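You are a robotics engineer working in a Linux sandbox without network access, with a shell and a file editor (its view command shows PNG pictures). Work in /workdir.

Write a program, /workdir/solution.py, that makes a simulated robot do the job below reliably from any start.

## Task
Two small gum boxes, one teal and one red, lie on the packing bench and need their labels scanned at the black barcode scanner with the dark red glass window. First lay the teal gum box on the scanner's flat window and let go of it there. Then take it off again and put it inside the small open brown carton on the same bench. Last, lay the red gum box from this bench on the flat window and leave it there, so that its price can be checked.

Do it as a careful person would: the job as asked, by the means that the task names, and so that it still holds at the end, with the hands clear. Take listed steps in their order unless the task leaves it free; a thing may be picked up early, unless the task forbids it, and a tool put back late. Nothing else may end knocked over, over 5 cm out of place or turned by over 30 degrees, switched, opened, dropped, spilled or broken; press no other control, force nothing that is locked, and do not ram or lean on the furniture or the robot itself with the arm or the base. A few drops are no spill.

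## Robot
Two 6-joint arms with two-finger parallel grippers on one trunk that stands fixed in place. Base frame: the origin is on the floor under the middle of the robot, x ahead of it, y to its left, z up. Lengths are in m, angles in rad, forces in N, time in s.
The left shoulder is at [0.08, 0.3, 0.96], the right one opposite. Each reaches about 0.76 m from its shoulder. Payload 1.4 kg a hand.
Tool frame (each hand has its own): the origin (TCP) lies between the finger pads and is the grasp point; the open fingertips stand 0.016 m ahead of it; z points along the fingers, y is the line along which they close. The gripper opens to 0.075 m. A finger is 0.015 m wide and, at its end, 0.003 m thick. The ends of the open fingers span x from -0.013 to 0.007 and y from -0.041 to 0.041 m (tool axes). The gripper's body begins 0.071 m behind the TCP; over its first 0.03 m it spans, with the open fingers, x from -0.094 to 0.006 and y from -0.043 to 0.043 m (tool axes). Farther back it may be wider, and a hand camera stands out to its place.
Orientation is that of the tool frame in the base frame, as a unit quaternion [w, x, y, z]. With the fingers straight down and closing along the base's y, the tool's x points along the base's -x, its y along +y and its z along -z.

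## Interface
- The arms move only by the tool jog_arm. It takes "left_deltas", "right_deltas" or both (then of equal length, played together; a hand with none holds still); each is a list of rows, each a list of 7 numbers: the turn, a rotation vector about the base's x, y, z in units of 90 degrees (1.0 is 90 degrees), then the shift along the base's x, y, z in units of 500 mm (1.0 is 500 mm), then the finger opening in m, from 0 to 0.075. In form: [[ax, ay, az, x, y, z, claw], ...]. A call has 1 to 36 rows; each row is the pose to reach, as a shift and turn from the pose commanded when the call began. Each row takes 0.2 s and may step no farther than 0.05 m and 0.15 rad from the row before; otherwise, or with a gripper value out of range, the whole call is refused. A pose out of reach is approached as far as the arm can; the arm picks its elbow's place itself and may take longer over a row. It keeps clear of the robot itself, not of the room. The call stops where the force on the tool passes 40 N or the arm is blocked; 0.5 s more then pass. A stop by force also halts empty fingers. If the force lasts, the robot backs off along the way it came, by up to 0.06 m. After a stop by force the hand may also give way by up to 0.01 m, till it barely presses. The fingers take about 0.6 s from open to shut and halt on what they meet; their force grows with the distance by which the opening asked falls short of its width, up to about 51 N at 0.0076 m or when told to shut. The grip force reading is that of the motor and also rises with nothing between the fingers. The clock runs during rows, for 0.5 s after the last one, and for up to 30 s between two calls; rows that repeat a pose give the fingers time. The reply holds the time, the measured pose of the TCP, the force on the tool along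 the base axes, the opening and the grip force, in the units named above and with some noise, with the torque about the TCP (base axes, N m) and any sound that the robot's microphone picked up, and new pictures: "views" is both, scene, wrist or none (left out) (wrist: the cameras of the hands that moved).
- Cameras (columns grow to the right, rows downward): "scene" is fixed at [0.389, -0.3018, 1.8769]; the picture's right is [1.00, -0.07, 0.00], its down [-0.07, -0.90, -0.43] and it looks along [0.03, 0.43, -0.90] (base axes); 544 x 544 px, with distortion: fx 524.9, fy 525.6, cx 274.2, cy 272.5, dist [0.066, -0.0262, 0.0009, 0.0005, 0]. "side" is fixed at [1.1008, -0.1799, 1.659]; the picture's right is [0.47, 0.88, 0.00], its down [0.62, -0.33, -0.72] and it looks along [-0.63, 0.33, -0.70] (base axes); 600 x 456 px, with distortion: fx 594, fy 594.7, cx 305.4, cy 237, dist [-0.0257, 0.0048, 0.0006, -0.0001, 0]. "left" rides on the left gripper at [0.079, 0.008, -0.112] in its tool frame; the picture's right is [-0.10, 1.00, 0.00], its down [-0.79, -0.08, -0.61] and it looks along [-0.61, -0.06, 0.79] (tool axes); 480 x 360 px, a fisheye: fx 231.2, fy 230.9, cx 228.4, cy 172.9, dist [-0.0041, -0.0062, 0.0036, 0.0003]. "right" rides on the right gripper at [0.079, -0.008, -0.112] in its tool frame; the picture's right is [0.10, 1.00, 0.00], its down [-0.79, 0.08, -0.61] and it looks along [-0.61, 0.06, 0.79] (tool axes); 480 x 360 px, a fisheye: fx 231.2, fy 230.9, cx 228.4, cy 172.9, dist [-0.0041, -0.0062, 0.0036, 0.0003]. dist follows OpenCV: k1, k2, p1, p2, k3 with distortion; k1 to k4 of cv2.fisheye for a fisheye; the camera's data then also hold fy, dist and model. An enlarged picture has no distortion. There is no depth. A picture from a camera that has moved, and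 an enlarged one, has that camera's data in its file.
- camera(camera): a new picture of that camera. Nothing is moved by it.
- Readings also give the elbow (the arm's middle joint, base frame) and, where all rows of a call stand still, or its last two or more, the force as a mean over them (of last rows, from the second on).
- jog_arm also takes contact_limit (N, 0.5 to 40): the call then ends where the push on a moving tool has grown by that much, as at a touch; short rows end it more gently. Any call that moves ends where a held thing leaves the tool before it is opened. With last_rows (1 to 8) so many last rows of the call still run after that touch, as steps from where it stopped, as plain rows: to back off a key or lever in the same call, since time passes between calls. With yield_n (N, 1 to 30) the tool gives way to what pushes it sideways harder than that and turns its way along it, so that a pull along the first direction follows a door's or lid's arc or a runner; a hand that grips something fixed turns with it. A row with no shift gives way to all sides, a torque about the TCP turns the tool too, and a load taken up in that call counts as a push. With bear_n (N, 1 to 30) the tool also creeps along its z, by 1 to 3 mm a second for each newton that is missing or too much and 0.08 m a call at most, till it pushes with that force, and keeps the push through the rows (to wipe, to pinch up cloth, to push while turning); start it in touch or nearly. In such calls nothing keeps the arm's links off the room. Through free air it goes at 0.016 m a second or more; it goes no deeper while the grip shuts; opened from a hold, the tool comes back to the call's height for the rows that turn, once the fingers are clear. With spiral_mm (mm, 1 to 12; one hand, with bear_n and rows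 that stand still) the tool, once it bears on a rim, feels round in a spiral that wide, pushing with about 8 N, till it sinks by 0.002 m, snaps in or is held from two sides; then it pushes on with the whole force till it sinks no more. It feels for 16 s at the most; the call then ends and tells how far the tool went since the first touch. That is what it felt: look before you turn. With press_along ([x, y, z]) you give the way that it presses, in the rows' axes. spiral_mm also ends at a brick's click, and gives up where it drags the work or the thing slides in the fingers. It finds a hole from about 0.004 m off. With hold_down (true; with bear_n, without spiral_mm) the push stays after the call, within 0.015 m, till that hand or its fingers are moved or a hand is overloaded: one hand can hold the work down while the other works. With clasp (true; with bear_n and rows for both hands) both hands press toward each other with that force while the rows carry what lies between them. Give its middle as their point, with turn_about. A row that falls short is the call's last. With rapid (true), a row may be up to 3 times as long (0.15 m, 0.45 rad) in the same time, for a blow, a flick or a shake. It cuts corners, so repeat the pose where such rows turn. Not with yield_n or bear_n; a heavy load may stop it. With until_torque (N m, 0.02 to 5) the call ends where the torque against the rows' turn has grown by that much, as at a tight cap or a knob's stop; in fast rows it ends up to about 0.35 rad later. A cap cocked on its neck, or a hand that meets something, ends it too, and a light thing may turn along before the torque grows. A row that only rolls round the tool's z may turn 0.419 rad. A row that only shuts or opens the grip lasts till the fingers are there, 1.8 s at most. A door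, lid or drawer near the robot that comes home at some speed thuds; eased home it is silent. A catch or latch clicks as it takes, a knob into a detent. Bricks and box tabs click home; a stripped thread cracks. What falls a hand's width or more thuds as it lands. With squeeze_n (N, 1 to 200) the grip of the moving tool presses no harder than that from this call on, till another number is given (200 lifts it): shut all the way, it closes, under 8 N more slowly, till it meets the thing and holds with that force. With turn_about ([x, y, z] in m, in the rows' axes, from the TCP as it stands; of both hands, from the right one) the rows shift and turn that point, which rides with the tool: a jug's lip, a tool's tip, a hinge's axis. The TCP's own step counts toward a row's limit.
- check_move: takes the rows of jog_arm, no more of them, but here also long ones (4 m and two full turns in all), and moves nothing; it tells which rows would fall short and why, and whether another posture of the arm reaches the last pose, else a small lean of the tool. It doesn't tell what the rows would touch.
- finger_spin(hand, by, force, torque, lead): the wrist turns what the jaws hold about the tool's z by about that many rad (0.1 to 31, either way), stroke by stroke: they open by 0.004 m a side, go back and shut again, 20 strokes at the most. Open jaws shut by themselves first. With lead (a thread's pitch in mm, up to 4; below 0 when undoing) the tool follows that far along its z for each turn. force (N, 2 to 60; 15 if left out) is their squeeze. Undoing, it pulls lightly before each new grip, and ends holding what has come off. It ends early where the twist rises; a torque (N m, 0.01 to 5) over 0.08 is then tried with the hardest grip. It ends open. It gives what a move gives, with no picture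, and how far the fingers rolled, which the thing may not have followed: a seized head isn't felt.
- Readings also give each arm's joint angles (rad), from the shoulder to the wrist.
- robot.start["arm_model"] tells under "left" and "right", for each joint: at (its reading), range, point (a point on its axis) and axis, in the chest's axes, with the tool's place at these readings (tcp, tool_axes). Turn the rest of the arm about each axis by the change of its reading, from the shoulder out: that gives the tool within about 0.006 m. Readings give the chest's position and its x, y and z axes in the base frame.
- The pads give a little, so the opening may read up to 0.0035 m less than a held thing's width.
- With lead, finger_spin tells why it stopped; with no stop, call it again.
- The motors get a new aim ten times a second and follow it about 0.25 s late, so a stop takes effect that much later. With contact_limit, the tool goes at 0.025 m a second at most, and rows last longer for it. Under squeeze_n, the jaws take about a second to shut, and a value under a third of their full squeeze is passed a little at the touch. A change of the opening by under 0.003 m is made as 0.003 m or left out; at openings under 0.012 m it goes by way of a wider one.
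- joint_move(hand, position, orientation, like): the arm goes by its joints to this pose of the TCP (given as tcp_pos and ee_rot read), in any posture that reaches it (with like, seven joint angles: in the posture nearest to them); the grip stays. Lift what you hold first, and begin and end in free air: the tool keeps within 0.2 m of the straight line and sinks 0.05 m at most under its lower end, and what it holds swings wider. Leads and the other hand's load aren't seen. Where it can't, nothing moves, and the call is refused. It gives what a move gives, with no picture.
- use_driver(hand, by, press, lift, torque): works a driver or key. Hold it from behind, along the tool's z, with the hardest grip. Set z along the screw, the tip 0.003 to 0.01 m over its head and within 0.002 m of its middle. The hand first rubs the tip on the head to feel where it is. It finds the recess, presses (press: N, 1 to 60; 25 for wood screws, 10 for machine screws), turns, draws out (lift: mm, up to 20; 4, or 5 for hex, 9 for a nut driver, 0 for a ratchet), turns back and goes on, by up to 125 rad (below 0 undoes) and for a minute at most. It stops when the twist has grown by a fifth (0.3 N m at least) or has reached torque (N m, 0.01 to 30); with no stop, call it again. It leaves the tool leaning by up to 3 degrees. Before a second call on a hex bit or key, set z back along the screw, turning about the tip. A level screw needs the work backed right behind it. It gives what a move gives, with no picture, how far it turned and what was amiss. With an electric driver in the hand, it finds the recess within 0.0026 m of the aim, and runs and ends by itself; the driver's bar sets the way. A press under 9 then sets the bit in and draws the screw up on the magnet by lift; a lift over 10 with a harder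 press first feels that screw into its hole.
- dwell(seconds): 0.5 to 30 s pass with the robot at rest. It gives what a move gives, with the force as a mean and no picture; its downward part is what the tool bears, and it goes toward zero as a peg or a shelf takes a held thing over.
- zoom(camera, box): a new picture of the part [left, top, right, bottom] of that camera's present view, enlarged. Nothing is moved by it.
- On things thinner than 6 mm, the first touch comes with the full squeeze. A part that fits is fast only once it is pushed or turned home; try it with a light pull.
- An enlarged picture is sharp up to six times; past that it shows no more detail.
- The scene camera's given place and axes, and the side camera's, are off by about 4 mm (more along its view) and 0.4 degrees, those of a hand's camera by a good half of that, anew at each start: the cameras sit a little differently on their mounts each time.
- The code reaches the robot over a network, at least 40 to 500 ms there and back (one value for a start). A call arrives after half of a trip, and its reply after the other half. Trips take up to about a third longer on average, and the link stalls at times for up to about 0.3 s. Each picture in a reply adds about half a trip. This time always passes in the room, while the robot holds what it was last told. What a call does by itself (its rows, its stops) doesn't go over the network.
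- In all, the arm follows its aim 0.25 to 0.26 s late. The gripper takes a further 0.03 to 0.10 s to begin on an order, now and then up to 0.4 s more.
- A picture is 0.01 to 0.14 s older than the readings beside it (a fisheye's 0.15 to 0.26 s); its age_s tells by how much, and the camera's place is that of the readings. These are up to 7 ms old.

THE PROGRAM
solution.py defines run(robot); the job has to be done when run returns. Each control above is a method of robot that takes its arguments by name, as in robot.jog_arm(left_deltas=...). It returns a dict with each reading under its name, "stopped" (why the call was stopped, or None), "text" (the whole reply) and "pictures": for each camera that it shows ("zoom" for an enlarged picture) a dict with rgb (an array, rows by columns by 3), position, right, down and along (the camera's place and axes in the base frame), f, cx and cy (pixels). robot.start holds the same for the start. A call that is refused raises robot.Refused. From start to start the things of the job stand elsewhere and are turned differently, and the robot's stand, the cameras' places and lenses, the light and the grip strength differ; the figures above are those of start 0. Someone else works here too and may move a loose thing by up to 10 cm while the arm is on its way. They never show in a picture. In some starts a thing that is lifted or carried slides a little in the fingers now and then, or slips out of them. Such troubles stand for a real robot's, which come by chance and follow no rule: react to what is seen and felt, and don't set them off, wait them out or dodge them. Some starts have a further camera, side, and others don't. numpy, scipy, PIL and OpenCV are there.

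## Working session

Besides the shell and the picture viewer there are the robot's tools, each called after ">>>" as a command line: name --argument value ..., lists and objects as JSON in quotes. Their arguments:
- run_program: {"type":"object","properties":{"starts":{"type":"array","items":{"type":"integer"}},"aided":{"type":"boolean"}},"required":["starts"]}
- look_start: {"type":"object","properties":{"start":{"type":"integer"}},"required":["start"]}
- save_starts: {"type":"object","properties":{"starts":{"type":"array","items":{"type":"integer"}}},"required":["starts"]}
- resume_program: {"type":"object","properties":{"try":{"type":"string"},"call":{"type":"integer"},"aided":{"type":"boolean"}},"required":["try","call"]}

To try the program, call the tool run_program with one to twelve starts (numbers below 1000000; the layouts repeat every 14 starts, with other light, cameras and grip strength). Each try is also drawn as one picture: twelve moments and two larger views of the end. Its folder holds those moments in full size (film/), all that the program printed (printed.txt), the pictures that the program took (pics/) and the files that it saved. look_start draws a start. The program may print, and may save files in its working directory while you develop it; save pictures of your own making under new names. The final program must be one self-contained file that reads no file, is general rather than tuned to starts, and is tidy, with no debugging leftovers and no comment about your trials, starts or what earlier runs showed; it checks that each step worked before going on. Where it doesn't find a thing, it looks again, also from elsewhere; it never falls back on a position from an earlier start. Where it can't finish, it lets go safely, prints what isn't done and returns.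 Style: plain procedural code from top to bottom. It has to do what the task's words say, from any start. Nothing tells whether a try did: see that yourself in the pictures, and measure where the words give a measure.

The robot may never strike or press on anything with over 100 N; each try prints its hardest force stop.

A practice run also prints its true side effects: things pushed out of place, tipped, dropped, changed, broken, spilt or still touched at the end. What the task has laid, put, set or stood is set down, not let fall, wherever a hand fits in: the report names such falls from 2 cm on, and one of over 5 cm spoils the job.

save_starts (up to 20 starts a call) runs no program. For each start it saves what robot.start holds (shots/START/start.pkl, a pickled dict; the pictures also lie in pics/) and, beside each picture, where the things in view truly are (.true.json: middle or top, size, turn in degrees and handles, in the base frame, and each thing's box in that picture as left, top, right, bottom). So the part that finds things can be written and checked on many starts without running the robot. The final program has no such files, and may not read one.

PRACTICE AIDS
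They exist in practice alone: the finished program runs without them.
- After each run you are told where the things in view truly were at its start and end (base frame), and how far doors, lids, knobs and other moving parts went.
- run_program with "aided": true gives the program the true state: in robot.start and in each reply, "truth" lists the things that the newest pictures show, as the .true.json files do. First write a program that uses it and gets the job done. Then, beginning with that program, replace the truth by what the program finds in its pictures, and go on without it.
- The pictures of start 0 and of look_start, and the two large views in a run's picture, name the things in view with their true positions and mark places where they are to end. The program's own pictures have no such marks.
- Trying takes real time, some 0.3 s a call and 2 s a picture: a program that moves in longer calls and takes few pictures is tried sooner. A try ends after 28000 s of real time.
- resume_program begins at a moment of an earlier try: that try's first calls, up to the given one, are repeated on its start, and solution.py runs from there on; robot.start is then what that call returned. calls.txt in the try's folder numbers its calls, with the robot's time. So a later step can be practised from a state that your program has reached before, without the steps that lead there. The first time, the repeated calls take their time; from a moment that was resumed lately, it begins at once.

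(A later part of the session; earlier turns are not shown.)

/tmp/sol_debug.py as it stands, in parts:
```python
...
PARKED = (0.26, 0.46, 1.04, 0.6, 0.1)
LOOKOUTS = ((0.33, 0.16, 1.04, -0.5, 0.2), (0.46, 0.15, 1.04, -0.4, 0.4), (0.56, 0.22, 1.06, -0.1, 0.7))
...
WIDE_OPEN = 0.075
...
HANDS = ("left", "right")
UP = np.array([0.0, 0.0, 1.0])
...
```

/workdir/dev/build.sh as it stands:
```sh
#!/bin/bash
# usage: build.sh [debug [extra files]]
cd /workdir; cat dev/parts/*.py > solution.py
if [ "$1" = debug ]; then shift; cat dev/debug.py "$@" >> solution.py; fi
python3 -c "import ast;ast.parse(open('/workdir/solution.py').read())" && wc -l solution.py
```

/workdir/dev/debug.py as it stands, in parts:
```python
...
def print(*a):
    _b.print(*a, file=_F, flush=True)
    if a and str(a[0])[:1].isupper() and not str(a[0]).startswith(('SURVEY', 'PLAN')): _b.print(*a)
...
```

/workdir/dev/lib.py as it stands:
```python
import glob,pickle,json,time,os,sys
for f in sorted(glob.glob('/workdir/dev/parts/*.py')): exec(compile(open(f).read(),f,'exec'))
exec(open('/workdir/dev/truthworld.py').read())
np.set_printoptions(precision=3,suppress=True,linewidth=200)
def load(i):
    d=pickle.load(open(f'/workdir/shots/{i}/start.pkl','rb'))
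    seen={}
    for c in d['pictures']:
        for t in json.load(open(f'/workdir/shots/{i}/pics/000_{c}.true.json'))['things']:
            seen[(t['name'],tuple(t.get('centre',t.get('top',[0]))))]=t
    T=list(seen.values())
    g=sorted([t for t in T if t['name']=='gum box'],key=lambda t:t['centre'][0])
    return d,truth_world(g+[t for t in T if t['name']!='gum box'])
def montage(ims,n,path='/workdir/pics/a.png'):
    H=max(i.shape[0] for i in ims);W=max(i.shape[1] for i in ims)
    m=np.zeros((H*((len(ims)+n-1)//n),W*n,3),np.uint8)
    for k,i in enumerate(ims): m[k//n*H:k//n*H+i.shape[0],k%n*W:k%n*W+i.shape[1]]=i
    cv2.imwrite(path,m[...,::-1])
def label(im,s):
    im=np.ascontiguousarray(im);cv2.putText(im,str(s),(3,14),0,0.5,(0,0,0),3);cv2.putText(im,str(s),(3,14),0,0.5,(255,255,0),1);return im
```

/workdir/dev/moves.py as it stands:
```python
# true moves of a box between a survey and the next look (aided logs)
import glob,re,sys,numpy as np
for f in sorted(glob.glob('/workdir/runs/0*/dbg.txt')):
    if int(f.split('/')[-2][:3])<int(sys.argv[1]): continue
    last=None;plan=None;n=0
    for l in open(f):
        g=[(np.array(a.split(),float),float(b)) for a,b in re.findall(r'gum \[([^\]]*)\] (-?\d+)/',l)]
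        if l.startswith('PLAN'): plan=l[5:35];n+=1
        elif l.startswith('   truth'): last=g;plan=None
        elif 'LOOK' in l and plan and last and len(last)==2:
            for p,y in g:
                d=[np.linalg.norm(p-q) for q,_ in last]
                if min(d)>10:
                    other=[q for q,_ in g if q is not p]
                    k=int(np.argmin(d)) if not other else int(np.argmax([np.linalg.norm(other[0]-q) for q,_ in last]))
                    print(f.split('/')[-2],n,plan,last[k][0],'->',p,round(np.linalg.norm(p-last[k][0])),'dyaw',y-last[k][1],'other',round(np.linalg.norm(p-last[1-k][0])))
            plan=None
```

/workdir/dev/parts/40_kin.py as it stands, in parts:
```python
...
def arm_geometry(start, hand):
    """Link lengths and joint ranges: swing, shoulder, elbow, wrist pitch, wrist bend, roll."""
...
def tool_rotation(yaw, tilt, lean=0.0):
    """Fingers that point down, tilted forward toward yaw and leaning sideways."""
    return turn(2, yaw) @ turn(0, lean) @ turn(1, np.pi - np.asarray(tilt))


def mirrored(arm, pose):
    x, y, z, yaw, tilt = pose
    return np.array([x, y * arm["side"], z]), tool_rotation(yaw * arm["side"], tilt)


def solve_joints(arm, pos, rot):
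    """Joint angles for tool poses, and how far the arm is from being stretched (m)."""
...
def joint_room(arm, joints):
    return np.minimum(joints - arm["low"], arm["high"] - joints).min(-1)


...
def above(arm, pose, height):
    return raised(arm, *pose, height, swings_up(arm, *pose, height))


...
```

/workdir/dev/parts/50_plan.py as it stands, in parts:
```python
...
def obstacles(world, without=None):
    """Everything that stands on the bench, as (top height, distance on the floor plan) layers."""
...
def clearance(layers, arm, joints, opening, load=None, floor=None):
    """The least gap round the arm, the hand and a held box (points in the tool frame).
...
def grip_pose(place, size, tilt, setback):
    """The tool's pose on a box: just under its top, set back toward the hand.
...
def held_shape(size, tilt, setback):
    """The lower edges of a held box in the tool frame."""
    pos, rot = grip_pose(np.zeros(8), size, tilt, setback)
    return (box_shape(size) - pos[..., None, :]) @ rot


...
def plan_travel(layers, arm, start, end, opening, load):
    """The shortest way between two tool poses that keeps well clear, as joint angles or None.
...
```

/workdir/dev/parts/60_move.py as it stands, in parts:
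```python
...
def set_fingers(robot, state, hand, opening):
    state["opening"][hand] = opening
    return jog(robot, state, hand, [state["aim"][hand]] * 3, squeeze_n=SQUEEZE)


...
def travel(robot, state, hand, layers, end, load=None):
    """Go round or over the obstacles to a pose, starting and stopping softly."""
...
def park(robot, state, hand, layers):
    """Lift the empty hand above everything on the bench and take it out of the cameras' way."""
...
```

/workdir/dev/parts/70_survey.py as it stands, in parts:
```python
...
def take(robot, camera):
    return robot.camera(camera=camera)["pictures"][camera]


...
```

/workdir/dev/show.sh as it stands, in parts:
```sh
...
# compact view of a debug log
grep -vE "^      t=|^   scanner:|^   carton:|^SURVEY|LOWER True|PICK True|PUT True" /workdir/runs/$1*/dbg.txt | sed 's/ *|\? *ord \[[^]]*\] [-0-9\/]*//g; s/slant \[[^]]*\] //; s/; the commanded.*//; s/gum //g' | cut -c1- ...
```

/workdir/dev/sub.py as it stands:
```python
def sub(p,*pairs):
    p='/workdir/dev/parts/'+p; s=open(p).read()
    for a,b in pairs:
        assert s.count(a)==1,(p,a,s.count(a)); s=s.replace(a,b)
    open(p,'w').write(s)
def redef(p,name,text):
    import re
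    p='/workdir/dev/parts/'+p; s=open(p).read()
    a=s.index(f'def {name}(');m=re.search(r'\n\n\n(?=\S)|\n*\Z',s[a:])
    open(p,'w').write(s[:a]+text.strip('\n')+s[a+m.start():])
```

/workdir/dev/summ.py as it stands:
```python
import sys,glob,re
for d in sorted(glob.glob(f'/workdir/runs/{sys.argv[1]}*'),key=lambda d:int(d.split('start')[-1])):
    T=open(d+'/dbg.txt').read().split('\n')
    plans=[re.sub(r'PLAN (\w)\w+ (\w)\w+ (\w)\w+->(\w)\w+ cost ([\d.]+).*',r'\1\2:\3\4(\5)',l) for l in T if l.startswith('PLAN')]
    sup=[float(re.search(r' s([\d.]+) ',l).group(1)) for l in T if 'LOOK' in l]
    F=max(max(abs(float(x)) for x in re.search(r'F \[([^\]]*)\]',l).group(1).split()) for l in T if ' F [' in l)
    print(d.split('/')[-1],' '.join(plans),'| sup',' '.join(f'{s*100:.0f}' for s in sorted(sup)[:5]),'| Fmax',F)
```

>>> run_program --starts '[200,201,202,203,204,205,206,207,208,209,210,211]' --aided true

```text
start 200: the program ran to its end; ended at 294 s after 153 calls; force stops 0; side effects: none; picture: runs/024_start200/film.png
truly, at the start (base frame, m): gum box middle [0.402, -0.066, 0.875], turned 46.0 degrees; price checker window top [0.772, 0.085, 0.9], turned -86.0 degrees; order carton top [0.444, -0.267, 0.863], turned -84.0 degrees; gum box middle [0.532, -0.068, 0.875], turned 77.0 degrees; biscuit pack middle [0.42, 0.55, 0.891], turned -90.0 degrees; order carton middle [0.444, -0.267, 0.91], turned -84.0 degrees; turkish delight box middle [0.63, 0.28, 0.88], turned -90.0 degrees; turkish delight box middle [0.63, 0.48, 0.88], turned -90.0 degrees
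truly, at the end (base frame, m): gum box middle [0.439, -0.268, 0.879], turned 5.0 degrees; price checker window top [0.772, 0.085, 0.9], turned -86.0 degrees; order carton top [0.444, -0.267, 0.863], turned -84.0 degrees; gum box middle [0.77, 0.103, 0.915], turned 165.0 degrees; biscuit pack middle [0.42, 0.55, 0.891], turned -90.0 degrees; order carton middle [0.444, -0.267, 0.91], turned -84.0 degrees; turkish delight box middle [0.63, 0.48, 0.88], turned -90.0 degrees; turkish delight box middle [0.63, 0.28, 0.88], turned -90.0 degrees; open coffee pouch middle [0.65, 0.67, 0.875], turned -90.0 degrees
truly, parts that move: date coder power switch turns from 0 (shut) to 90 (open) degrees: 0 at the start, 0 to 0 on the way, 0 at the end; date coder lever turns from 42 (shut) to -3 (open) degrees: 42 at the start, 42 to 42 on the way, 42 at the end; tape feeder tape roll turns from 0 (shut) to 360 (open) degrees: 0 at the start, 0 to 0 on the way, 0 at the end; tape feeder lever turns from 0 (shut) to 70 (open) degrees: -0 at the start, -0 to -0 on the way, -0 at the end
The teal box lies on the scanner.
The teal box lies in the carton.
The red box lies on the scanner.

start 201: the program ran to its end; ended at 253 s after 125 calls; force stops 0; side effects: none; picture: runs/024_start201/film.png
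truly, at the start (base frame, m): gum box middle [0.351, 0.134, 0.875], turned 72.0 degrees; price checker window top [0.772, 0.185, 0.9], turned -86.0 degrees; order carton top [0.42, -0.169, 0.863], turned -72.0 degrees; gum box middle [0.537, 0.053, 0.875], turned -37.0 degrees; order carton middle [0.42, -0.169, 0.91], turned -72.0 degrees; turkish delight box middle [0.63, 0.38, 0.88], turned -90.0 degrees; biscuit pack middle [0.42, 0.65, 0.891], turned -90.0 degrees; turkish delight box middle [0.63, 0.58, 0.88], turned -90.0 degrees; date coder power switch middle [0.803, 0.41, 0.886], turned to 0.0 degrees (shut 0.0, open 90.0)
truly, at the end (base frame, m): gum box middle [0.417, -0.172, 0.879], turned 19.0 degrees; price checker window top [0.772, 0.185, 0.9], turned -86.0 degrees; order carton top [0.421, -0.171, 0.863], turned -72.0 degrees; gum box middle [0.766, 0.19, 0.915], turned -4.0 degrees; biscuit pack middle [0.42, 0.65, 0.891], turned -90.0 degrees; order carton middle [0.421, -0.171, 0.91], turned -72.0 degrees; turkish delight box middle [0.63, 0.38, 0.88], turned -90.0 degrees; turkish delight box middle [0.63, 0.58, 0.88], turned -90.0 degrees
truly, parts that move: date coder power switch turns from 0 (shut) to 90 (open) degrees: 0 at the start, 0 to 0 on the way, 0 at the end; tape feeder tape roll turns from 0 (shut) to 360 (open) degrees: 0 at the start, 0 to 0 on the way, 0 at the end; tape feeder lever turns from 0 (shut) to 70 (open) degrees: -0 at the start, -0 to -0 on the way, -0 at the end; date coder lever turns from 42 (shut) to -3 (open) degrees: 42 at the start, 42 to 42 on the way, 42 at the end
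The teal box lies on the scanner.
The teal box lies in the carton.
The red box lies on the scanner.

start 202: the program ran to its end; ended at 233 s after 129 calls; force stops 0; side effects: none; picture: runs/024_start202/film.png
truly, at the start (base frame, m): gum box middle [0.35, 0.166, 0.875], turned -74.0 degrees; price checker window top [0.772, 0.285, 0.9], turned -86.0 degrees; order carton top [0.519, -0.037, 0.863], turned -129.0 degrees; gum box middle [0.486, 0.288, 0.875], turned 70.0 degrees; order carton middle [0.519, -0.037, 0.91], turned -129.0 degrees; turkish delight box middle [0.63, 0.48, 0.88], turned -90.0 degrees; turkish delight box middle [0.63, 0.68, 0.88], turned -90.0 degrees
truly, at the end (base frame, m): gum box middle [0.502, -0.026, 0.879], turned -40.0 degrees; price checker window top [0.772, 0.285, 0.9], turned -86.0 degrees; order carton top [0.519, -0.037, 0.863], turned -128.0 degrees; gum box middle [0.766, 0.28, 0.915], turned 0.0 degrees; biscuit pack middle [0.42, 0.75, 0.891], turned -90.0 degrees; turkish delight box middle [0.63, 0.48, 0.88], turned -90.0 degrees
truly, parts that move: date coder power switch turns from 0 (shut) to 90 (open) degrees: 0 at the start, 0 to 0 on the way, 0 at the end; tape feeder tape roll turns from 0 (shut) to 360 (open) degrees: 0 at the start, 0 to 0 on the way, 0 at the end; tape feeder lever turns from 0 (shut) to 70 (open) degrees: -0 at the start, -0 to -0 on the way, -0 at the end; date coder lever turns from 42 (shut) to -3 (open) degrees: 42 at the start, 42 to 42 on the way, 42 at the end
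The teal box lies on the scanner.
The teal box is not where it was seen.
The teal box lies in the carton.
The red box lies on the scanner.

start 203: the program ran to its end; ended at 211 s after 126 calls; force stops 0; side effects: none; picture: runs/024_start203/film.png
truly, at the start (base frame, m): gum box middle [0.432, 0.138, 0.875], turned -3.0 degrees; price checker window top [0.772, 0.185, 0.9], turned -86.0 degrees; order carton top [0.551, -0.139, 0.863], turned -102.0 degrees; gum box middle [0.586, 0.141, 0.875], turned -35.0 degrees; order carton middle [0.551, -0.139, 0.91], turned -102.0 degrees; turkish delight box middle [0.63, 0.38, 0.88], turned -90.0 degrees; biscuit pack middle [0.42, 0.65, 0.891], turned -90.0 degrees; turkish delight box middle [0.63, 0.58, 0.88], turned -90.0 degrees; date coder power switch middle [0.803, 0.41, 0.886], turned to 0.0 degrees (shut 0.0, open 90.0)
truly, at the end (base frame, m): gum box middle [0.553, -0.142, 0.879], turned 0.0 degrees; price checker window top [0.772, 0.185, 0.9], turned -86.0 degrees; order carton top [0.551, -0.139, 0.863], turned -102.0 degrees; gum box middle [0.768, 0.186, 0.915], turned -8.0 degrees; biscuit pack middle [0.42, 0.65, 0.891], turned -90.0 degrees; turkish delight box middle [0.63, 0.38, 0.88], turned -90.0 degrees; turkish delight box middle [0.63, 0.58, 0.88], turned -90.0 degrees; hazelnut spread tub middle [0.42, 0.85, 0.88], turned -90.0 degrees
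truly, parts that move: date coder power switch turns from 0 (shut) to 90 (open) degrees: 0 at the start, 0 to 0 on the way, 0 at the end; tape feeder tape roll turns from 0 (shut) to 360 (open) degrees: 0 at the start, 0 to 0 on the way, 0 at the end; date coder lever turns from 42 (shut) to -3 (open) degrees: 42 at the start, 42 to 42 on the way, 42 at the end; tape feeder lever turns from 0 (shut) to 70 (open) degrees: -0 at the start, -0 to -0 on the way, -0 at the end
The teal box lies on the scanner.
The teal box lies in the carton.
The red box lies on the scanner.

start 204: the program ran to its end; ended at 258 s after 128 calls; force stops 0; side effects: none; picture: runs/024_start204/film.png
truly, at the start (base frame, m): gum box middle [0.382, 0.116, 0.875], turned -18.0 degrees; price checker window top [0.772, 0.285, 0.9], turned -86.0 degrees; order carton top [0.481, -0.055, 0.863], turned -111.0 degrees; gum box middle [0.435, 0.264, 0.875], turned 105.0 degrees; order carton middle [0.481, -0.055, 0.91], turned -111.0 degrees; turkish delight box middle [0.63, 0.48, 0.88], turned -90.0 degrees
truly, at the end (base frame, m): gum box middle [0.477, -0.062, 0.879], turned -21.0 degrees; price checker window top [0.772, 0.285, 0.9], turned -86.0 degrees; order carton top [0.481, -0.055, 0.863], turned -111.0 degrees; gum box middle [0.77, 0.289, 0.915], turned 179.0 degrees; biscuit pack middle [0.42, 0.75, 0.891], turned -90.0 degrees; turkish delight box middle [0.63, 0.48, 0.88], turned -90.0 degrees
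truly, parts that move: date coder power switch turns from 0 (shut) to 90 (open) degrees: 0 at the start, 0 to 0 on the way, 0 at the end; tape feeder tape roll turns from 0 (shut) to 360 (open) degrees: 0 at the start, 0 to 0 on the way, 0 at the end; tape feeder lever turns from 0 (shut) to 70 (open) degrees: -0 at the start, -0 to -0 on the way, -0 at the end; date coder lever turns from 42 (shut) to -3 (open) degrees: 42 at the start, 42 to 42 on the way, 42 at the end
The teal box lies on the scanner.
The teal box lies in the carton.
The red box lies on the scanner.

start 205: the program ran to its end; ended at 266 s after 124 calls; force stops 0; side effects: none; picture: runs/024_start205/film.png
truly, at the start (base frame, m): gum box middle [0.359, 0.058, 0.875], turned -23.0 degrees; price checker window top [0.772, 0.185, 0.9], turned -86.0 degrees; order carton top [0.388, -0.157, 0.863], turned -2.0 degrees; gum box middle [0.516, 0.032, 0.875], turned 169.0 degrees; order carton middle [0.388, -0.157, 0.91], turned -2.0 degrees; turkish delight box middle [0.63, 0.38, 0.88], turned -90.0 degrees; biscuit pack middle [0.42, 0.65, 0.891], turned -90.0 degrees; turkish delight box middle [0.63, 0.58, 0.88], turned -90.0 degrees; date coder power switch middle [0.803, 0.41, 0.886], turned to 0.0 degrees (shut 0.0, open 90.0)
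truly, at the end (base frame, m): gum box middle [0.39, -0.16, 0.879], turned 178.0 degrees; price checker window top [0.772, 0.185, 0.9], turned -86.0 degrees; order carton top [0.388, -0.161, 0.863], turned -2.0 degrees; gum box middle [0.77, 0.191, 0.915], turned 175.0 degrees; biscuit pack middle [0.42, 0.65, 0.891], turned -90.0 degrees; order carton middle [0.388, -0.161, 0.91], turned -2.0 degrees; turkish delight box middle [0.63, 0.38, 0.88], turned -90.0 degrees; turkish delight box middle [0.63, 0.58, 0.88], turned -90.0 degrees
truly, parts that move: date coder power switch turns from 0 (shut) to 90 (open) degrees: 0 at the start, 0 to 0 on the way, 0 at the end; tape feeder tape roll turns from 0 (shut) to 360 (open) degrees: 0 at the start, 0 to 0 on the way, 0 at the end; date coder lever turns from 42 (shut) to -3 (open) degrees: 42 at the start, 42 to 42 on the way, 42 at the end; tape feeder lever turns from 0 (shut) to 70 (open) degrees: -0 at the start, -0 to -0 on the way, -0 at the end
The teal box lies on the scanner.
The teal box lies in the carton.
The red box lies on the scanner.

start 206: the program ran to its end; ended at 321 s after 159 calls; force stops 0; side effects: none; picture: runs/024_start206/film.png
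truly, at the start (base frame, m): gum box middle [0.365, 0.102, 0.875], turned 112.0 degrees; price checker window top [0.772, 0.185, 0.9], turned -86.0 degrees; order carton top [0.514, -0.131, 0.863], turned -16.0 degrees; gum box middle [0.548, 0.124, 0.875], turned 6.0 degrees; order carton middle [0.514, -0.131, 0.91], turned -16.0 degrees; turkish delight box middle [0.63, 0.38, 0.88], turned -90.0 degrees; biscuit pack middle [0.42, 0.65, 0.891], turned -90.0 degrees; turkish delight box middle [0.63, 0.58, 0.88], turned -90.0 degrees; date coder power switch middle [0.803, 0.41, 0.886], turned to 0.0 degrees (shut 0.0, open 90.0)
truly, at the end (base frame, m): gum box middle [0.509, -0.143, 0.879], turned 77.0 degrees; price checker window top [0.772, 0.185, 0.9], turned -86.0 degrees; order carton top [0.515, -0.131, 0.863], turned -16.0 degrees; gum box middle [0.772, 0.192, 0.915], turned -7.0 degrees; biscuit pack middle [0.42, 0.65, 0.891], turned -90.0 degrees; turkish delight box middle [0.63, 0.38, 0.88], turned -90.0 degrees; turkish delight box middle [0.63, 0.58, 0.88], turned -90.0 degrees; order carton middle [0.515, -0.131, 0.91], turned -16.0 degrees
truly, parts that move: date coder power switch turns from 0 (shut) to 90 (open) degrees: 0 at the start, 0 to 0 on the way, 0 at the end; tape feeder tape roll turns from 0 (shut) to 360 (open) degrees: 0 at the start, 0 to 0 on the way, 0 at the end; tape feeder lever turns from 0 (shut) to 70 (open) degrees: -0 at the start, -0 to -0 on the way, -0 at the end; date coder lever turns from 42 (shut) to -3 (open) degrees: 42 at the start, 42 to 42 on the way, 42 at the end
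The left hand stopped: stopped in row 7 (left hand): the held thing left the tool; the commanded pose is now the measured one
The teal box lies on the scanner.
The left hand stopped: stopped in row 7 (left hand): the held thing left the tool; the commanded pose is now the measured one
The teal box is not where it was seen.
The teal box lies in the carton.
The red box lies on the scanner.

start 207: the program ran to its end; ended at 276 s after 142 calls; force stops 0; side effects: none; picture: runs/024_start207/film.png
truly, at the start (base frame, m): gum box middle [0.378, 0.067, 0.875], turned 123.0 degrees; price checker window top [0.772, 0.185, 0.9], turned -86.0 degrees; order carton top [0.454, -0.165, 0.863], turned 160.0 degrees; gum box middle [0.534, 0.073, 0.875], turned -114.0 degrees; turkish delight box middle [0.63, 0.38, 0.88], turned -90.0 degrees; order carton middle [0.454, -0.165, 0.91], turned 160.0 degrees; biscuit pack middle [0.42, 0.65, 0.891], turned -90.0 degrees; turkish delight box middle [0.63, 0.58, 0.88], turned -90.0 degrees; date coder power switch middle [0.803, 0.41, 0.886], turned to 0.0 degrees (shut 0.0, open 90.0)
truly, at the end (base frame, m): gum box middle [0.45, -0.172, 0.879], turned -111.0 degrees; price checker window top [0.772, 0.185, 0.9], turned -86.0 degrees; order carton top [0.454, -0.165, 0.863], turned 160.0 degrees; gum box middle [0.772, 0.193, 0.915], turned -6.0 degrees; biscuit pack middle [0.42, 0.65, 0.891], turned -90.0 degrees; order carton middle [0.454, -0.165, 0.91], turned 160.0 degrees; turkish delight box middle [0.63, 0.38, 0.88], turned -90.0 degrees; turkish delight box middle [0.63, 0.58, 0.88], turned -90.0 degrees
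truly, parts that move: date coder power switch turns from 0 (shut) to 90 (open) degrees: 0 at the start, 0 to 0 on the way, 0 at the end; tape feeder tape roll turns from 0 (shut) to 360 (open) degrees: 0 at the start, 0 to 0 on the way, 0 at the end; date coder lever turns from 42 (shut) to -3 (open) degrees: 42 at the start, 42 to 42 on the way, 42 at the end; tape feeder lever turns from 0 (shut) to 70 (open) degrees: -0 at the start, -0 to -0 on the way, -0 at the end
The teal box lies on the scanner.
The teal box lies in the carton.
The left hand stopped: stopped in row 8 (left hand): the held thing left the tool; the commanded pose is now the measured one
The red box lies on the scanner.

start 208: the program ran to its end; ended at 315 s after 152 calls; force stops 0; side effects: none; picture: runs/024_start208/film.png
truly, at the start (base frame, m): gum box middle [0.34, 0.111, 0.875], turned 153.0 degrees; price checker window top [0.772, 0.235, 0.9], turned -86.0 degrees; order carton top [0.52, -0.093, 0.863], turned -90.0 degrees; gum box middle [0.473, 0.183, 0.875], turned -165.0 degrees; order carton middle [0.52, -0.093, 0.91], turned -90.0 degrees; turkish delight box middle [0.63, 0.43, 0.88], turned -90.0 degrees; biscuit pack middle [0.42, 0.7, 0.891], turned -90.0 degrees; turkish delight box middle [0.63, 0.63, 0.88], turned -90.0 degrees; date coder power switch middle [0.803, 0.46, 0.886], turned to 0.0 degrees (shut 0.0, open 90.0)
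truly, at the end (base frame, m): gum box middle [0.511, -0.093, 0.879], turned -1.0 degrees; price checker window top [0.772, 0.235, 0.9], turned -86.0 degrees; order carton top [0.52, -0.093, 0.863], turned -90.0 degrees; gum box middle [0.768, 0.239, 0.915], turned 175.0 degrees; biscuit pack middle [0.42, 0.7, 0.891], turned -90.0 degrees; turkish delight box middle [0.63, 0.43, 0.88], turned -90.0 degrees; turkish delight box middle [0.63, 0.63, 0.88], turned -90.0 degrees
truly, parts that move: date coder power switch turns from 0 (shut) to 90 (open) degrees: 0 at the start, 0 to 0 on the way, 0 at the end; tape feeder tape roll turns from 0 (shut) to 360 (open) degrees: 0 at the start, 0 to 0 on the way, 0 at the end; date coder lever turns from 42 (shut) to -3 (open) degrees: 42 at the start, 42 to 42 on the way, 42 at the end; tape feeder lever turns from 0 (shut) to 70 (open) degrees: -0 at the start, -0 to -0 on the way, -0 at the end
The teal box lies on the scanner.
The teal box lies in the carton.
The red box lies on the scanner.

start 209: the program ran to its end; ended at 301 s after 152 calls; force stops 0; side effects: none; picture: runs/024_start209/film.png
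truly, at the start (base frame, m): gum box middle [0.352, 0.071, 0.875], turned 173.0 degrees; price checker window top [0.772, 0.185, 0.9], turned -86.0 degrees; order carton top [0.449, -0.143, 0.863], turned -162.0 degrees; gum box middle [0.45, 0.157, 0.875], turned -136.0 degrees; order carton middle [0.449, -0.143, 0.91], turned -162.0 degrees; turkish delight box middle [0.63, 0.38, 0.88], turned -90.0 degrees; biscuit pack middle [0.42, 0.65, 0.891], turned -90.0 degrees; turkish delight box middle [0.63, 0.58, 0.88], turned -90.0 degrees; date coder power switch middle [0.803, 0.41, 0.886], turned to 0.0 degrees (shut 0.0, open 90.0)
truly, at the end (base frame, m): gum box middle [0.45, -0.141, 0.879], turned -160.0 degrees; price checker window top [0.772, 0.185, 0.9], turned -86.0 degrees; order carton top [0.449, -0.143, 0.863], turned -162.0 degrees; gum box middle [0.765, 0.194, 0.915], turned 174.0 degrees; biscuit pack middle [0.42, 0.65, 0.891], turned -90.0 degrees; order carton middle [0.449, -0.143, 0.91], turned -162.0 degrees; turkish delight box middle [0.63, 0.38, 0.88], turned -90.0 degrees; turkish delight box middle [0.63, 0.58, 0.88], turned -90.0 degrees
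truly, parts that move: date coder power switch turns from 0 (shut) to 90 (open) degrees: 0 at the start, 0 to 0 on the way, 0 at the end; tape feeder tape roll turns from 0 (shut) to 360 (open) degrees: 0 at the start, 0 to 0 on the way, 0 at the end; date coder lever turns from 42 (shut) to -3 (open) degrees: 42 at the start, 42 to 42 on the way, 42 at the end; tape feeder lever turns from 0 (shut) to 70 (open) degrees: -0 at the start, -0 to -0 on the way, -0 at the end
The teal box lies on the scanner.
The teal box is not where it was seen.
The teal box lies in the carton.
The red box lies on the scanner.

start 210: the program ran to its end; ended at 259 s after 126 calls; force stops 0; side effects: none; picture: runs/024_start210/film.png
truly, at the start (base frame, m): gum box middle [0.334, 0.095, 0.875], turned -61.0 degrees; price checker window top [0.772, 0.285, 0.9], turned -86.0 degrees; order carton top [0.534, -0.039, 0.863], turned -16.0 degrees; gum box middle [0.514, 0.197, 0.875], turned 127.0 degrees; order carton middle [0.534, -0.039, 0.91], turned -16.0 degrees; turkish delight box middle [0.63, 0.48, 0.88], turned -90.0 degrees; turkish delight box middle [0.63, 0.68, 0.88], turned -90.0 degrees
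truly, at the end (base frame, m): gum box middle [0.515, -0.029, 0.879], turned 163.0 degrees; price checker window top [0.772, 0.285, 0.9], turned -86.0 degrees; order carton top [0.535, -0.036, 0.863], turned -16.0 degrees; gum box middle [0.768, 0.291, 0.915], turned 180.0 degrees; biscuit pack middle [0.42, 0.75, 0.891], turned -90.0 degrees; turkish delight box middle [0.63, 0.48, 0.88], turned -90.0 degrees
truly, parts that move: date coder power switch turns from 0 (shut) to 90 (open) degrees: 0 at the start, 0 to 0 on the way, 0 at the end; tape feeder tape roll turns from 0 (shut) to 360 (open) degrees: 0 at the start, 0 to 0 on the way, 0 at the end; tape feeder lever turns from 0 (shut) to 70 (open) degrees: -0 at the start, -0 to -0 on the way, -0 at the end; date coder lever turns from 42 (shut) to -3 (open) degrees: 42 at the start, 42 to 42 on the way, 42 at the end
The teal box is not where it was seen.
The teal box lies on the scanner.
The teal box lies in the carton.
The red box lies on the scanner.

start 211: the program ran to its end; ended at 254 s after 131 calls; force stops 0; side effects: none; picture: runs/024_start211/film.png
truly, at the start (base frame, m): gum box middle [0.38, 0.135, 0.875], turned -88.0 degrees; price checker window top [0.772, 0.285, 0.9], turned -86.0 degrees; order carton top [0.465, -0.072, 0.863], turned 90.0 degrees; gum box middle [0.569, 0.11, 0.875], turned 12.0 degrees; order carton middle [0.465, -0.072, 0.91], turned 90.0 degrees; turkish delight box middle [0.63, 0.48, 0.88], turned -90.0 degrees; turkish delight box middle [0.63, 0.68, 0.88], turned -90.0 degrees; biscuit pack middle [0.42, 0.75, 0.891], turned -90.0 degrees
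truly, at the end (base frame, m): gum box middle [0.453, -0.07, 0.879], turned -7.0 degrees; price checker window top [0.772, 0.285, 0.9], turned -86.0 degrees; order carton top [0.465, -0.072, 0.863], turned 90.0 degrees; gum box middle [0.764, 0.284, 0.915], turned 2.0 degrees; biscuit pack middle [0.42, 0.75, 0.891], turned -90.0 degrees; turkish delight box middle [0.63, 0.48, 0.88], turned -90.0 degrees
truly, parts that move: date coder power switch turns from 0 (shut) to 90 (open) degrees: 0 at the start, 0 to 0 on the way, 0 at the end; tape feeder tape roll turns from 0 (shut) to 360 (open) degrees: 0 at the start, 0 to 0 on the way, 0 at the end; tape feeder lever turns from 0 (shut) to 70 (open) degrees: -0 at the start, -0 to -0 on the way, -0 at the end; date coder lever turns from 42 (shut) to -3 (open) degrees: 42 at the start, 42 to 42 on the way, 42 at the end
The teal box lies on the scanner.
The teal box is not where it was seen.
The teal box lies in the carton.
The red box lies on the scanner.
```

```bash
cd /workdir && python3 dev/summ.py 024; python3 dev/moves.py 24; for s in 205 210; do echo == $s; awk '/->carton/{p=1} p&&/PICK True/{q=1} q{print} /PUT/{if(q){exit}}' runs/024_start$s/dbg.txt | sed 's/gum //g; s/ w 3.*//' | cut -c1-215; done
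```

```text
024_start200 tr:bb(8.7) tl:bs(5.5) tl:sb(9.2) tr:bc(0.5) rl:bs(9.6) | sup 69 84 84 85 85 | Fmax 10.0
024_start201 tl:bs(2.7) tl:sb(5.8) tr:bc(0.4) rl:bs(3.6) | sup 70 89 89 91 91 | Fmax 17.0
024_start202 tl:bs(3.1) tl:sb(7.8) tl:sb(5.8) tl:bc(1.5) rl:bs(3.1) | sup 45 64 85 85 86 | Fmax 10.0
024_start203 tl:bs(3.0) tl:sb(7.9) tr:bc(1.4) rl:bs(3.0) | sup 69 82 83 84 92 | Fmax 14.0
024_start204 tl:bs(2.4) tl:sb(7.3) tl:bc(1.8) rl:bs(2.8) | sup 63 85 86 86 89 | Fmax 18.0
024_start205 tl:bs(4.4) tl:sb(6.0) tr:bc(0.7) rl:bs(3.6) | sup 71 87 89 90 92 | Fmax 16.0
024_start206 tl:bs(2.8) tl:bs(2.9) tl:sb(6.5) tl:sb(6.6) tr:bc(0.4) tr:bc(0.4) rl:bs(3.4) | sup 71 72 88 88 90 | Fmax 17.0
024_start207 tl:bs(2.9) tl:sb(7.1) tr:bc(0.8) rl:bs(9.4) rl:bs(3.9) | sup 77 79 84 91 92 | Fmax 11.0
024_start208 tl:bb(6.0) tl:bs(2.7) tl:sb(7.1) tr:bc(0.6) rl:bs(3.6) | sup 60 83 88 89 94 | Fmax 15.0
024_start209 tl:bb(6.4) tl:bs(3.1) tl:sb(7.7) tl:sb(20.3) tr:bc(0.3) rl:bs(3.6) | sup 64 79 89 92 93 | Fmax 11.0
024_start210 tl:bs(2.8) tl:bs(2.8) tl:sb(8.4) tr:bc(2.0) rl:bs(2.7) | sup 33 51 84 88 92 | Fmax 17.0
024_start211 tl:bs(2.1) tl:sb(6.6) tr:bc(0.7) tl:bc(2.2) rl:bs(4.8) | sup 31 53 80 86 87 | Fmax 15.0
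024_start202 2 teal left scanner->bench cost  [772. 279. 915.] -> [740. 217. 915.] 70 dyaw 1.0 other 267
024_start209 3 teal left scanner->bench cost  [768. 184. 915.] -> [812. 246. 915.] 76 dyaw 1.0 other 375
024_start210 1 teal left bench->scanner cost  [334.  95. 875.] -> [396. 107. 875.] 63 dyaw -2.0 other 148
== 205
   PICK True
      t=176 r n=24 aim [ 362 -154 1009] err [-1  0  3] z 1011.7 rot [ 0. -0.  0.] F [-3. -1. -1.]
   LOOK #11 [ 393 -157  957] 178 h0.1 s0.71 t0.25 slant [-1.7 -1.8 -0. ] shift [ 7 -2 -3] 0  truth [ 382 -154 1010] 178/1 | ord [ 388 -157  863] -2/0 | [516  32 875] 169/0 | ord [ 388 -157  910] -2/0
      t=178 r n=2 aim [ 369 -156 1006] err [-4  0  0] z 1006.0 rot [-0.  0. -0.] F [-3. -1. -2.]
      t=180 r n=10 aim [ 369 -156  901] err [0 1 3] z 904.5 rot [ 0. -0. -0.] F [-0.  1.  1.]
      t=182 r n=2 aim [ 369 -157  899] err [-1  1  3] z 901.5 rot [ 0. -0. -0.] F [-1.  0.  1.]
      t=183 r n=2 aim [ 369 -157  895] err [0 2 3] z 897.9 rot [ 0. -0. -0.] F [-1. -0.  1.]
      t=184 r n=2 aim [ 369 -157  891] err [0 1 3] z 894.0 rot [ 0. -0. -0.] F [-1.  0.  1.]
      t=185 r n=2 aim [ 369 -157  887] err [0 1 3] z 889.6 rot [ 0. -0. -0.] F [-0.  0.  1.]
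      t=186 r n=2 aim [ 369 -157  883] err [-1  1  3] z 886.0 rot [ 0. -0. -0.] F [-1.  1.  1.]
      t=188 r n=2 aim [ 369 -157  879] err [0 1 3] z 882.0 rot [ 0. -0. -0.] F [0. 0. 1.]
      t=189 r n=2 aim [ 369 -157  875] err [0 1 6] z 881.0 rot [ 0. -0. -0.] F [-0.  1.  2.]
      t=190 r n=2 aim [ 369 -157  871] err [ 0  1 10] z 880.7 rot [ 0. -0. -0.] F [1. 2. 6.]
      t=191 r n=2 aim [ 369 -157  867] err [ 0  1 14] z 880.3 rot [ 0. -1. -0.] F [2. 2. 9.]
      t=192 r n=2 aim [ 369 -157  876] err [0 1 4] z 880.7 rot [ 0. -1. -0.] F [-1.  0.  3.]
   LOWER True
      t=194 r n=3 aim [ 369 -157  876] err [0 3 5] z 881.2 rot [ 1. -0. -0.] F [-1.  2.  2.] w 56.2 f 0
      t=197 r n=12 aim [ 369 -156 1006] err [-1  0 -3] z 1003.8 rot [0. 0. 0.] F [-2. -1. -2.] w 56.2 f 0
      t=198 r n=2 aim [ 369 -156 1006] err [-1  0 -2] z 1003.9 rot [0. 0. 0.] F [-1. -0. -2.] w 56.2 f 0
   LOOK #12 [ 392 -162  877] -2 h0.03 s0.92 t-0.53 slant [-0.6 -0.7 -0. ] shift [-1 -5  1] 0  truth [ 390 -160  879] 178/0 | ord [ 388 -161  863] -2/0 | [516  32 875] 169/0 | ord [ 388 -161  910] -2/0
   PUT True
== 210
   PICK True
      t=176 r n=26 aim [ 502  -24 1009] err [-3  0  4] z 1013.2 rot [0. 0. 0.] F [0. 2. 2.]
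   LOOK #13 [537 -34 962] 163 h0.1 s0.84 t0.35 slant [-0.3 -1.4 -0. ] shift [ 4 -1  1] -1  truth [ 508  -29 1008] 162/15 | ord [534 -39 863] -16/0 | [514 197 875] 127/0 | ord [534 -39 910] -16/0
      t=178 r n=2 aim [ 506  -25 1011] err [-3  0  0] z 1010.8 rot [-0.  0.  0.] F [-5. -3. -4.]
      t=180 r n=10 aim [506 -25 906] err [-2  0  3] z 908.4 rot [ 0. -0.  0.] F [-3. -2. -0.]
      t=182 r n=2 aim [506 -25 902] err [-2  0  4] z 906.1 rot [ 0. -0.  0.] F [1. 1. 0.]
      t=183 r n=2 aim [506 -25 898] err [-2  0  4] z 902.0 rot [ 0. -0.  0.] F [1. 0. 1.]
      t=184 r n=2 aim [506 -25 894] err [-2  0  3] z 896.6 rot [-0. -0.  0.] F [-0.  1. -0.]
      t=185 r n=2 aim [506 -25 890] err [-1  0  3] z 893.3 rot [ 0. -0.  0.] F [1. 2. 3.]
      t=186 r n=2 aim [506 -25 886] err [-2  0  3] z 889.0 rot [-0. -0.  0.] F [0. 1. 0.]
      t=187 r n=2 aim [506 -25 882] err [-1  0  4] z 885.7 rot [-0. -0.  0.] F [4. 3. 3.]
      t=188 r n=2 aim [506 -25 878] err [-1  0  6] z 884.1 rot [-0. -0.  0.] F [2. 3. 5.]
      t=190 r n=2 aim [506 -25 874] err [-1  0 10] z 884.1 rot [ 0. -0.  0.] F [6. 6. 7.]
      t=191 r n=2 aim [506 -25 870] err [-1  0 14] z 883.8 rot [ 0. -1.  0.] F [5. 4. 7.]
      t=192 r n=2 aim [506 -25 880] err [-2  0  4] z 884.2 rot [ 0. -0.  0.] F [-6. -4. -2.]
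   LOWER True
      t=194 r n=3 aim [506 -25 880] err [-1 -1  5] z 884.6 rot [-0. -1.  0.] F [2. 2. 1.] w 56.1 f 0
      t=197 r n=12 aim [ 506  -25 1011] err [-1  0 -7] z 1003.9 rot [-0.  1. -0.] F [3. 2. 1.] w 56.1 f 0
      t=198 r n=2 aim [ 506  -25 1011] err [-1  0 -7] z 1003.9 rot [-0.  1. -0.] F [4. 2. 1.] w 56.1 f 0
   LOOK #14 [559 -34 884] -16 h0.03 s0.51 t-0.62 slant [1.8 4.6 0. ] shift [42 -6  4] -0  truth [515 -29 879] 163/0 | ord [535 -36 863] -16/0 | [514 197 875] 127/0 | ord [535 -36 910] -16/0
   PUT True
```

```bash
cd /workdir && python3 - <<'E'
exec(open('dev/sub.py').read())
redef('70_survey.py','pictures_from_all_sides','''
def lookouts(state, world):
    """Hands and poses from which to search: into the carton, and over the bench."""
    if world["carton"]:
        x, y, _ = world["carton"]["pos"]
        yield "right" if y < 0 else "left", (np.array([x - 0.06, y, 1.05]), tool_rotation(0.0, 0.3))
    for pose in LOOKOUTS:
        for hand, arm in state["arms"].items():
            yield hand, mirrored(arm, pose)


def pictures_from_all_sides(robot, state, world):
    """Yield a picture of each fixed camera, and then pictures that the hands take."""
    for camera in ("scene", "side"):
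        if camera in robot.start["pictures"]:
            yield take(robot, camera)
    for hand, pose in lookouts(state, world):
        layers = obstacles(world) if "bench" in world else []
        picture = take(robot, hand) if travel(robot, state, hand, layers, pose) else None
        park(robot, state, hand, layers)
        if picture:
            yield picture
''')
E
cat > /tmp/t.py <<'E'
exec(open('/workdir/dev/lib.py').read())
for lay in range(14):
    d,w=load(lay);state={'arms':{h:arm_geometry(d,h) for h in HANDS},'offset':{}}
    w['carton']={**w['carton'],'pos':w['carton']['pos']*(1,1,0)+.96*UP}
    hand,pose=next(lookouts(state,w));arm=state['arms'][hand];j,s=solve_joints(arm,*pose);L=obstacles(w)
    path=plan_travel(L,arm,mirrored(arm,PARKED),pose,WIDE_OPEN,None)
    print(lay,hand,pose[0],round(s,3),joint_room(arm,j).round(2),None if path is None else clearance(L,arm,path,WIDE_OPEN).min().round(3))
E
python3 /tmp/t.py
cat > dev/exp_trouble.py <<'E'

# experiment: fixed cameras see no colour (slightly wrong), and the box is let fall once over the carton, off its middle
_to = tint_of
def tint_of(picture, *a):
    t = _to(picture, *a)
    return t if picture.get("model") == "fisheye" else -0.04 * np.sign(t)
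_put = put; _D = {"n": 0}
def put(robot, state, world, plan, name, place, tilt):
    if name == "carton" and not _D["n"]:
        _D["n"] = 1; hand = plan["hand"]; c = world["carton"]
        eye = robot.start["pictures"]["scene"]["position"] - c["pos"]
        pos, rot = grip_pose(place, plan["size"], tilt, plan["setback"])
        pos = pos + 0.04 * eye * (1, 1, 0) / np.hypot(*eye[:2])
        travel(robot, state, hand, obstacles(world, without=plan["colour"]), above(state["arms"][hand], (pos, rot), 0.125), held_shape(plan["size"], plan["pick_tilt"], plan["setback"]))
        set_fingers(robot, state, hand, 0.06); print("EXPERIMENT dropped")
        return False
    return _put(robot, state, world, plan, name, place, tilt)
E
dev/build.sh debug dev/exp_trouble.py
```

```text
0 right [ 0.474 -0.039  1.05 ] -0.04 -0.19 0.049
1 right [ 0.405 -0.072  1.05 ] 0.019 -0.01 0.075
2 right [ 0.506 -0.133  1.05 ] -0.027 -0.18 0.056
3 right [ 0.49  -0.067  1.05 ] -0.039 -0.18 0.052
4 right [ 0.384 -0.267  1.05 ] 0.083 0.21 0.068
5 right [ 0.36  -0.169  1.05 ] 0.081 0.18 0.067
6 right [ 0.459 -0.037  1.05 ] -0.03 -0.2 0.054
7 right [ 0.491 -0.139  1.05 ] -0.014 -0.2 0.064
8 right [ 0.421 -0.055  1.05 ] 0.001 -0.18 0.074
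9 right [ 0.328 -0.157  1.05 ] 0.095 0.18 0.067
10 right [ 0.454 -0.131  1.05 ] 0.009 -0.05 0.075
11 right [ 0.394 -0.165  1.05 ] 0.059 0.16 0.07
12 right [ 0.46  -0.093  1.05 ] -0.008 -0.22 0.07
13 right [ 0.389 -0.143  1.05 ] 0.055 0.14 0.069
1226 solution.py
```

```bash
cd /workdir && cat dev/build.sh && cat dev/parts/70_survey.py && cat /tmp/t.py && cat dev/exp_trouble.py
```

```text
#!/bin/bash
# usage: build.sh [debug [extra files]]
cd /workdir; cat dev/parts/*.py > solution.py
if [ "$1" = debug ]; then shift; cat dev/debug.py "$@" >> solution.py; fi
python3 -c "import ast;ast.parse(open('/workdir/solution.py').read())" && wc -l solution.py


# ---------------------------------------------------------------- looking

def take(robot, camera):
    return robot.camera(camera=camera)["pictures"][camera]


def lookouts(state, world):
    """Hands and poses from which to search: into the carton, and over the bench."""
    if world["carton"]:
        x, y, _ = world["carton"]["pos"]
        yield "right" if y < 0 else "left", (np.array([x - 0.06, y, 1.05]), tool_rotation(0.0, 0.3))
    for pose in LOOKOUTS:
        for hand, arm in state["arms"].items():
            yield hand, mirrored(arm, pose)


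def pictures_from_all_sides(robot, state, world):
    """Yield a picture of each fixed camera, and then pictures that the hands take."""
    for camera in ("scene", "side"):
        if camera in robot.start["pictures"]:
            yield take(robot, camera)
    for hand, pose in lookouts(state, world):
        layers = obstacles(world) if "bench" in world else []
        picture = take(robot, hand) if travel(robot, state, hand, layers, pose) else None
        park(robot, state, hand, layers)
        if picture:
            yield picture


def name_boxes(found, known):
    """Tell teal from red by the tint and, since glare can wash that out, by where each was last."""
    def redness(box):
        return box["tint"] + sum(0.3 * REDNESS[colour] for colour, last in known.items()
                                 if np.linalg.norm(box["pos"] - last["pos"]) < 0.035)

    if len(found) > 1:
        return dict(zip(("teal", "red"), sorted(found[:2], key=redness)))
    return {"red" if redness(box) > 0 else "teal": box for box in found}


def may_lean(world, colour):
    """Whether a box lies so close to something else, or to the scanner's edge, that it may be leaning on it."""
    box = world["boxes"][colour]
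    rim = box["pos"] + box_shape(box["size"]) @ turn(2, -box["yaw"])
    if place_under(world, box["pos"]) == "scanner":
        return inset(scanner_deck(world["scanner"]), rim).min() < 0.005
    return min(distance[cells(rim)].min() for _, distance in obstacles(world, without=colour)) < 0.015


def enlarged(robot, camera, picture, thing):
    rows, columns = picture["rgb"].shape[:2]
    middle = np.clip(project(picture, thing["pos"]), 50, (columns - 50, rows - 50))
    window = [int(value) for value in (*(middle - 50), *(middle + 50))]
    return robot.zoom(camera=camera, box=window)["pictures"]["zoom"]


def survey(robot, state, world, colour):
    """Bring the world up to date, looking from more sides until the box of this colour is found."""
    known, pictures, searched, found, carton = world["boxes"], [], 0, [], None
    for picture in pictures_from_all_sides(robot, state, world):
        pictures.append(picture)
        carton = carton or find_carton(picture)
        world["carton"] = carton or world["carton"]
        world["scanner"] = world["scanner"] or find_scanner(picture)
        if not (world["carton"] and world["scanner"]):
            continue
        world.update(map_bench(pictures[0], world))
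        for box in (box for picture in pictures[searched:] for box in find_boxes(picture, world)):
            if all(np.linalg.norm(box["pos"] - other["pos"]) > 0.035 for other in found):
                found.append(box)
        searched = len(pictures)
        hidden = [{**box, "tint": REDNESS[name], "support": 0.0, "certain": False} for name, box in known.items()
                  if (box.get("certain") or inset(world["carton"], box["pos"]) > 0)
                  and all(np.linalg.norm(box["pos"] - other["pos"]) > 0.035 for other in found)]
        world["boxes"] = name_boxes(found + hidden, known)
        world.update(map_bench(pictures[0], world))
        if colour in world["boxes"]:
            for name, box in world["boxes"].items():
                if box["support"] and may_lean(world, name):
                    world["boxes"][name] = fit_leaning(enlarged(robot, "scene", pictures[0], box), box)
            return True
    return False


def either_way_up(box):
    """A level box on its broad face and on its narrow one; from afar the two look much alike."""
    sizes = (box["size"],) if "slope" in box else LYING
    return [{**box, "size": size, "pos": box["pos"] + (size[2] - box["size"][2]) / 2 * UP} for size in sizes]


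def close_look(robot, state, hand, *guesses):
    """Fit a box or the carton in the hand's picture, and give it where the hand's readings will meet it.

    The wrist truly stands a few degrees off its readings, so the thing seems to slant by as much."""
    picture, tcp, fits = take(robot, hand), read_pose(state["reply"], hand)[0], []
    for thing in guesses:
        eye, size, axes = seen_from(picture, thing), thing["size"], axes_of(thing)
        edges, weights = (carton_edges(eye), BY_SHADE) if size == CARTON else (visible_edges(size, eye), BY_COLOUR)
        spread = (0.012, 0.012, 0.007, 0.05, 0.05, 0.07)
        pos, rot, support = fit_edges(picture, edges, thing["pos"], axes, spread, weights)
        twist = rot @ axes.T
        turned = np.arctan2(twist[1, 0] - twist[0, 1], twist[0, 0] + twist[1, 1])
        slant = twist @ turn(2, -turned)
        pos, tint = tcp + (pos - tcp) @ slant, tint_of(picture, pos, rot, size)
        fits.append({**thing, "pos": pos, "yaw": thing["yaw"] + turned, "slant": slant, "support": support,
                     "tint": tint, "shift": np.linalg.norm(pos - thing["pos"])})
    return max(fits, key=lambda fit: fit["support"])
exec(open('/workdir/dev/lib.py').read())
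for lay in range(14):
    d,w=load(lay);state={'arms':{h:arm_geometry(d,h) for h in HANDS},'offset':{}}
    w['carton']={**w['carton'],'pos':w['carton']['pos']*(1,1,0)+.96*UP}
    hand,pose=next(lookouts(state,w));arm=state['arms'][hand];j,s=solve_joints(arm,*pose);L=obstacles(w)
    path=plan_travel(L,arm,mirrored(arm,PARKED),pose,WIDE_OPEN,None)
    print(lay,hand,pose[0],round(s,3),joint_room(arm,j).round(2),None if path is None else clearance(L,arm,path,WIDE_OPEN).min().round(3))

# experiment: fixed cameras see no colour (slightly wrong), and the box is let fall once over the carton, off its middle
_to = tint_of
def tint_of(picture, *a):
    t = _to(picture, *a)
    return t if picture.get("model") == "fisheye" else -0.04 * np.sign(t)
_put = put; _D = {"n": 0}
def put(robot, state, world, plan, name, place, tilt):
    if name == "carton" and not _D["n"]:
        _D["n"] = 1; hand = plan["hand"]; c = world["carton"]
        eye = robot.start["pictures"]["scene"]["position"] - c["pos"]
        pos, rot = grip_pose(place, plan["size"], tilt, plan["setback"])
        pos = pos + 0.04 * eye * (1, 1, 0) / np.hypot(*eye[:2])
        travel(robot, state, hand, obstacles(world, without=plan["colour"]), above(state["arms"][hand], (pos, rot), 0.125), held_shape(plan["size"], plan["pick_tilt"], plan["setback"]))
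        set_fingers(robot, state, hand, 0.06); print("EXPERIMENT dropped")
        return False
    return _put(robot, state, world, plan, name, place, tilt)
```

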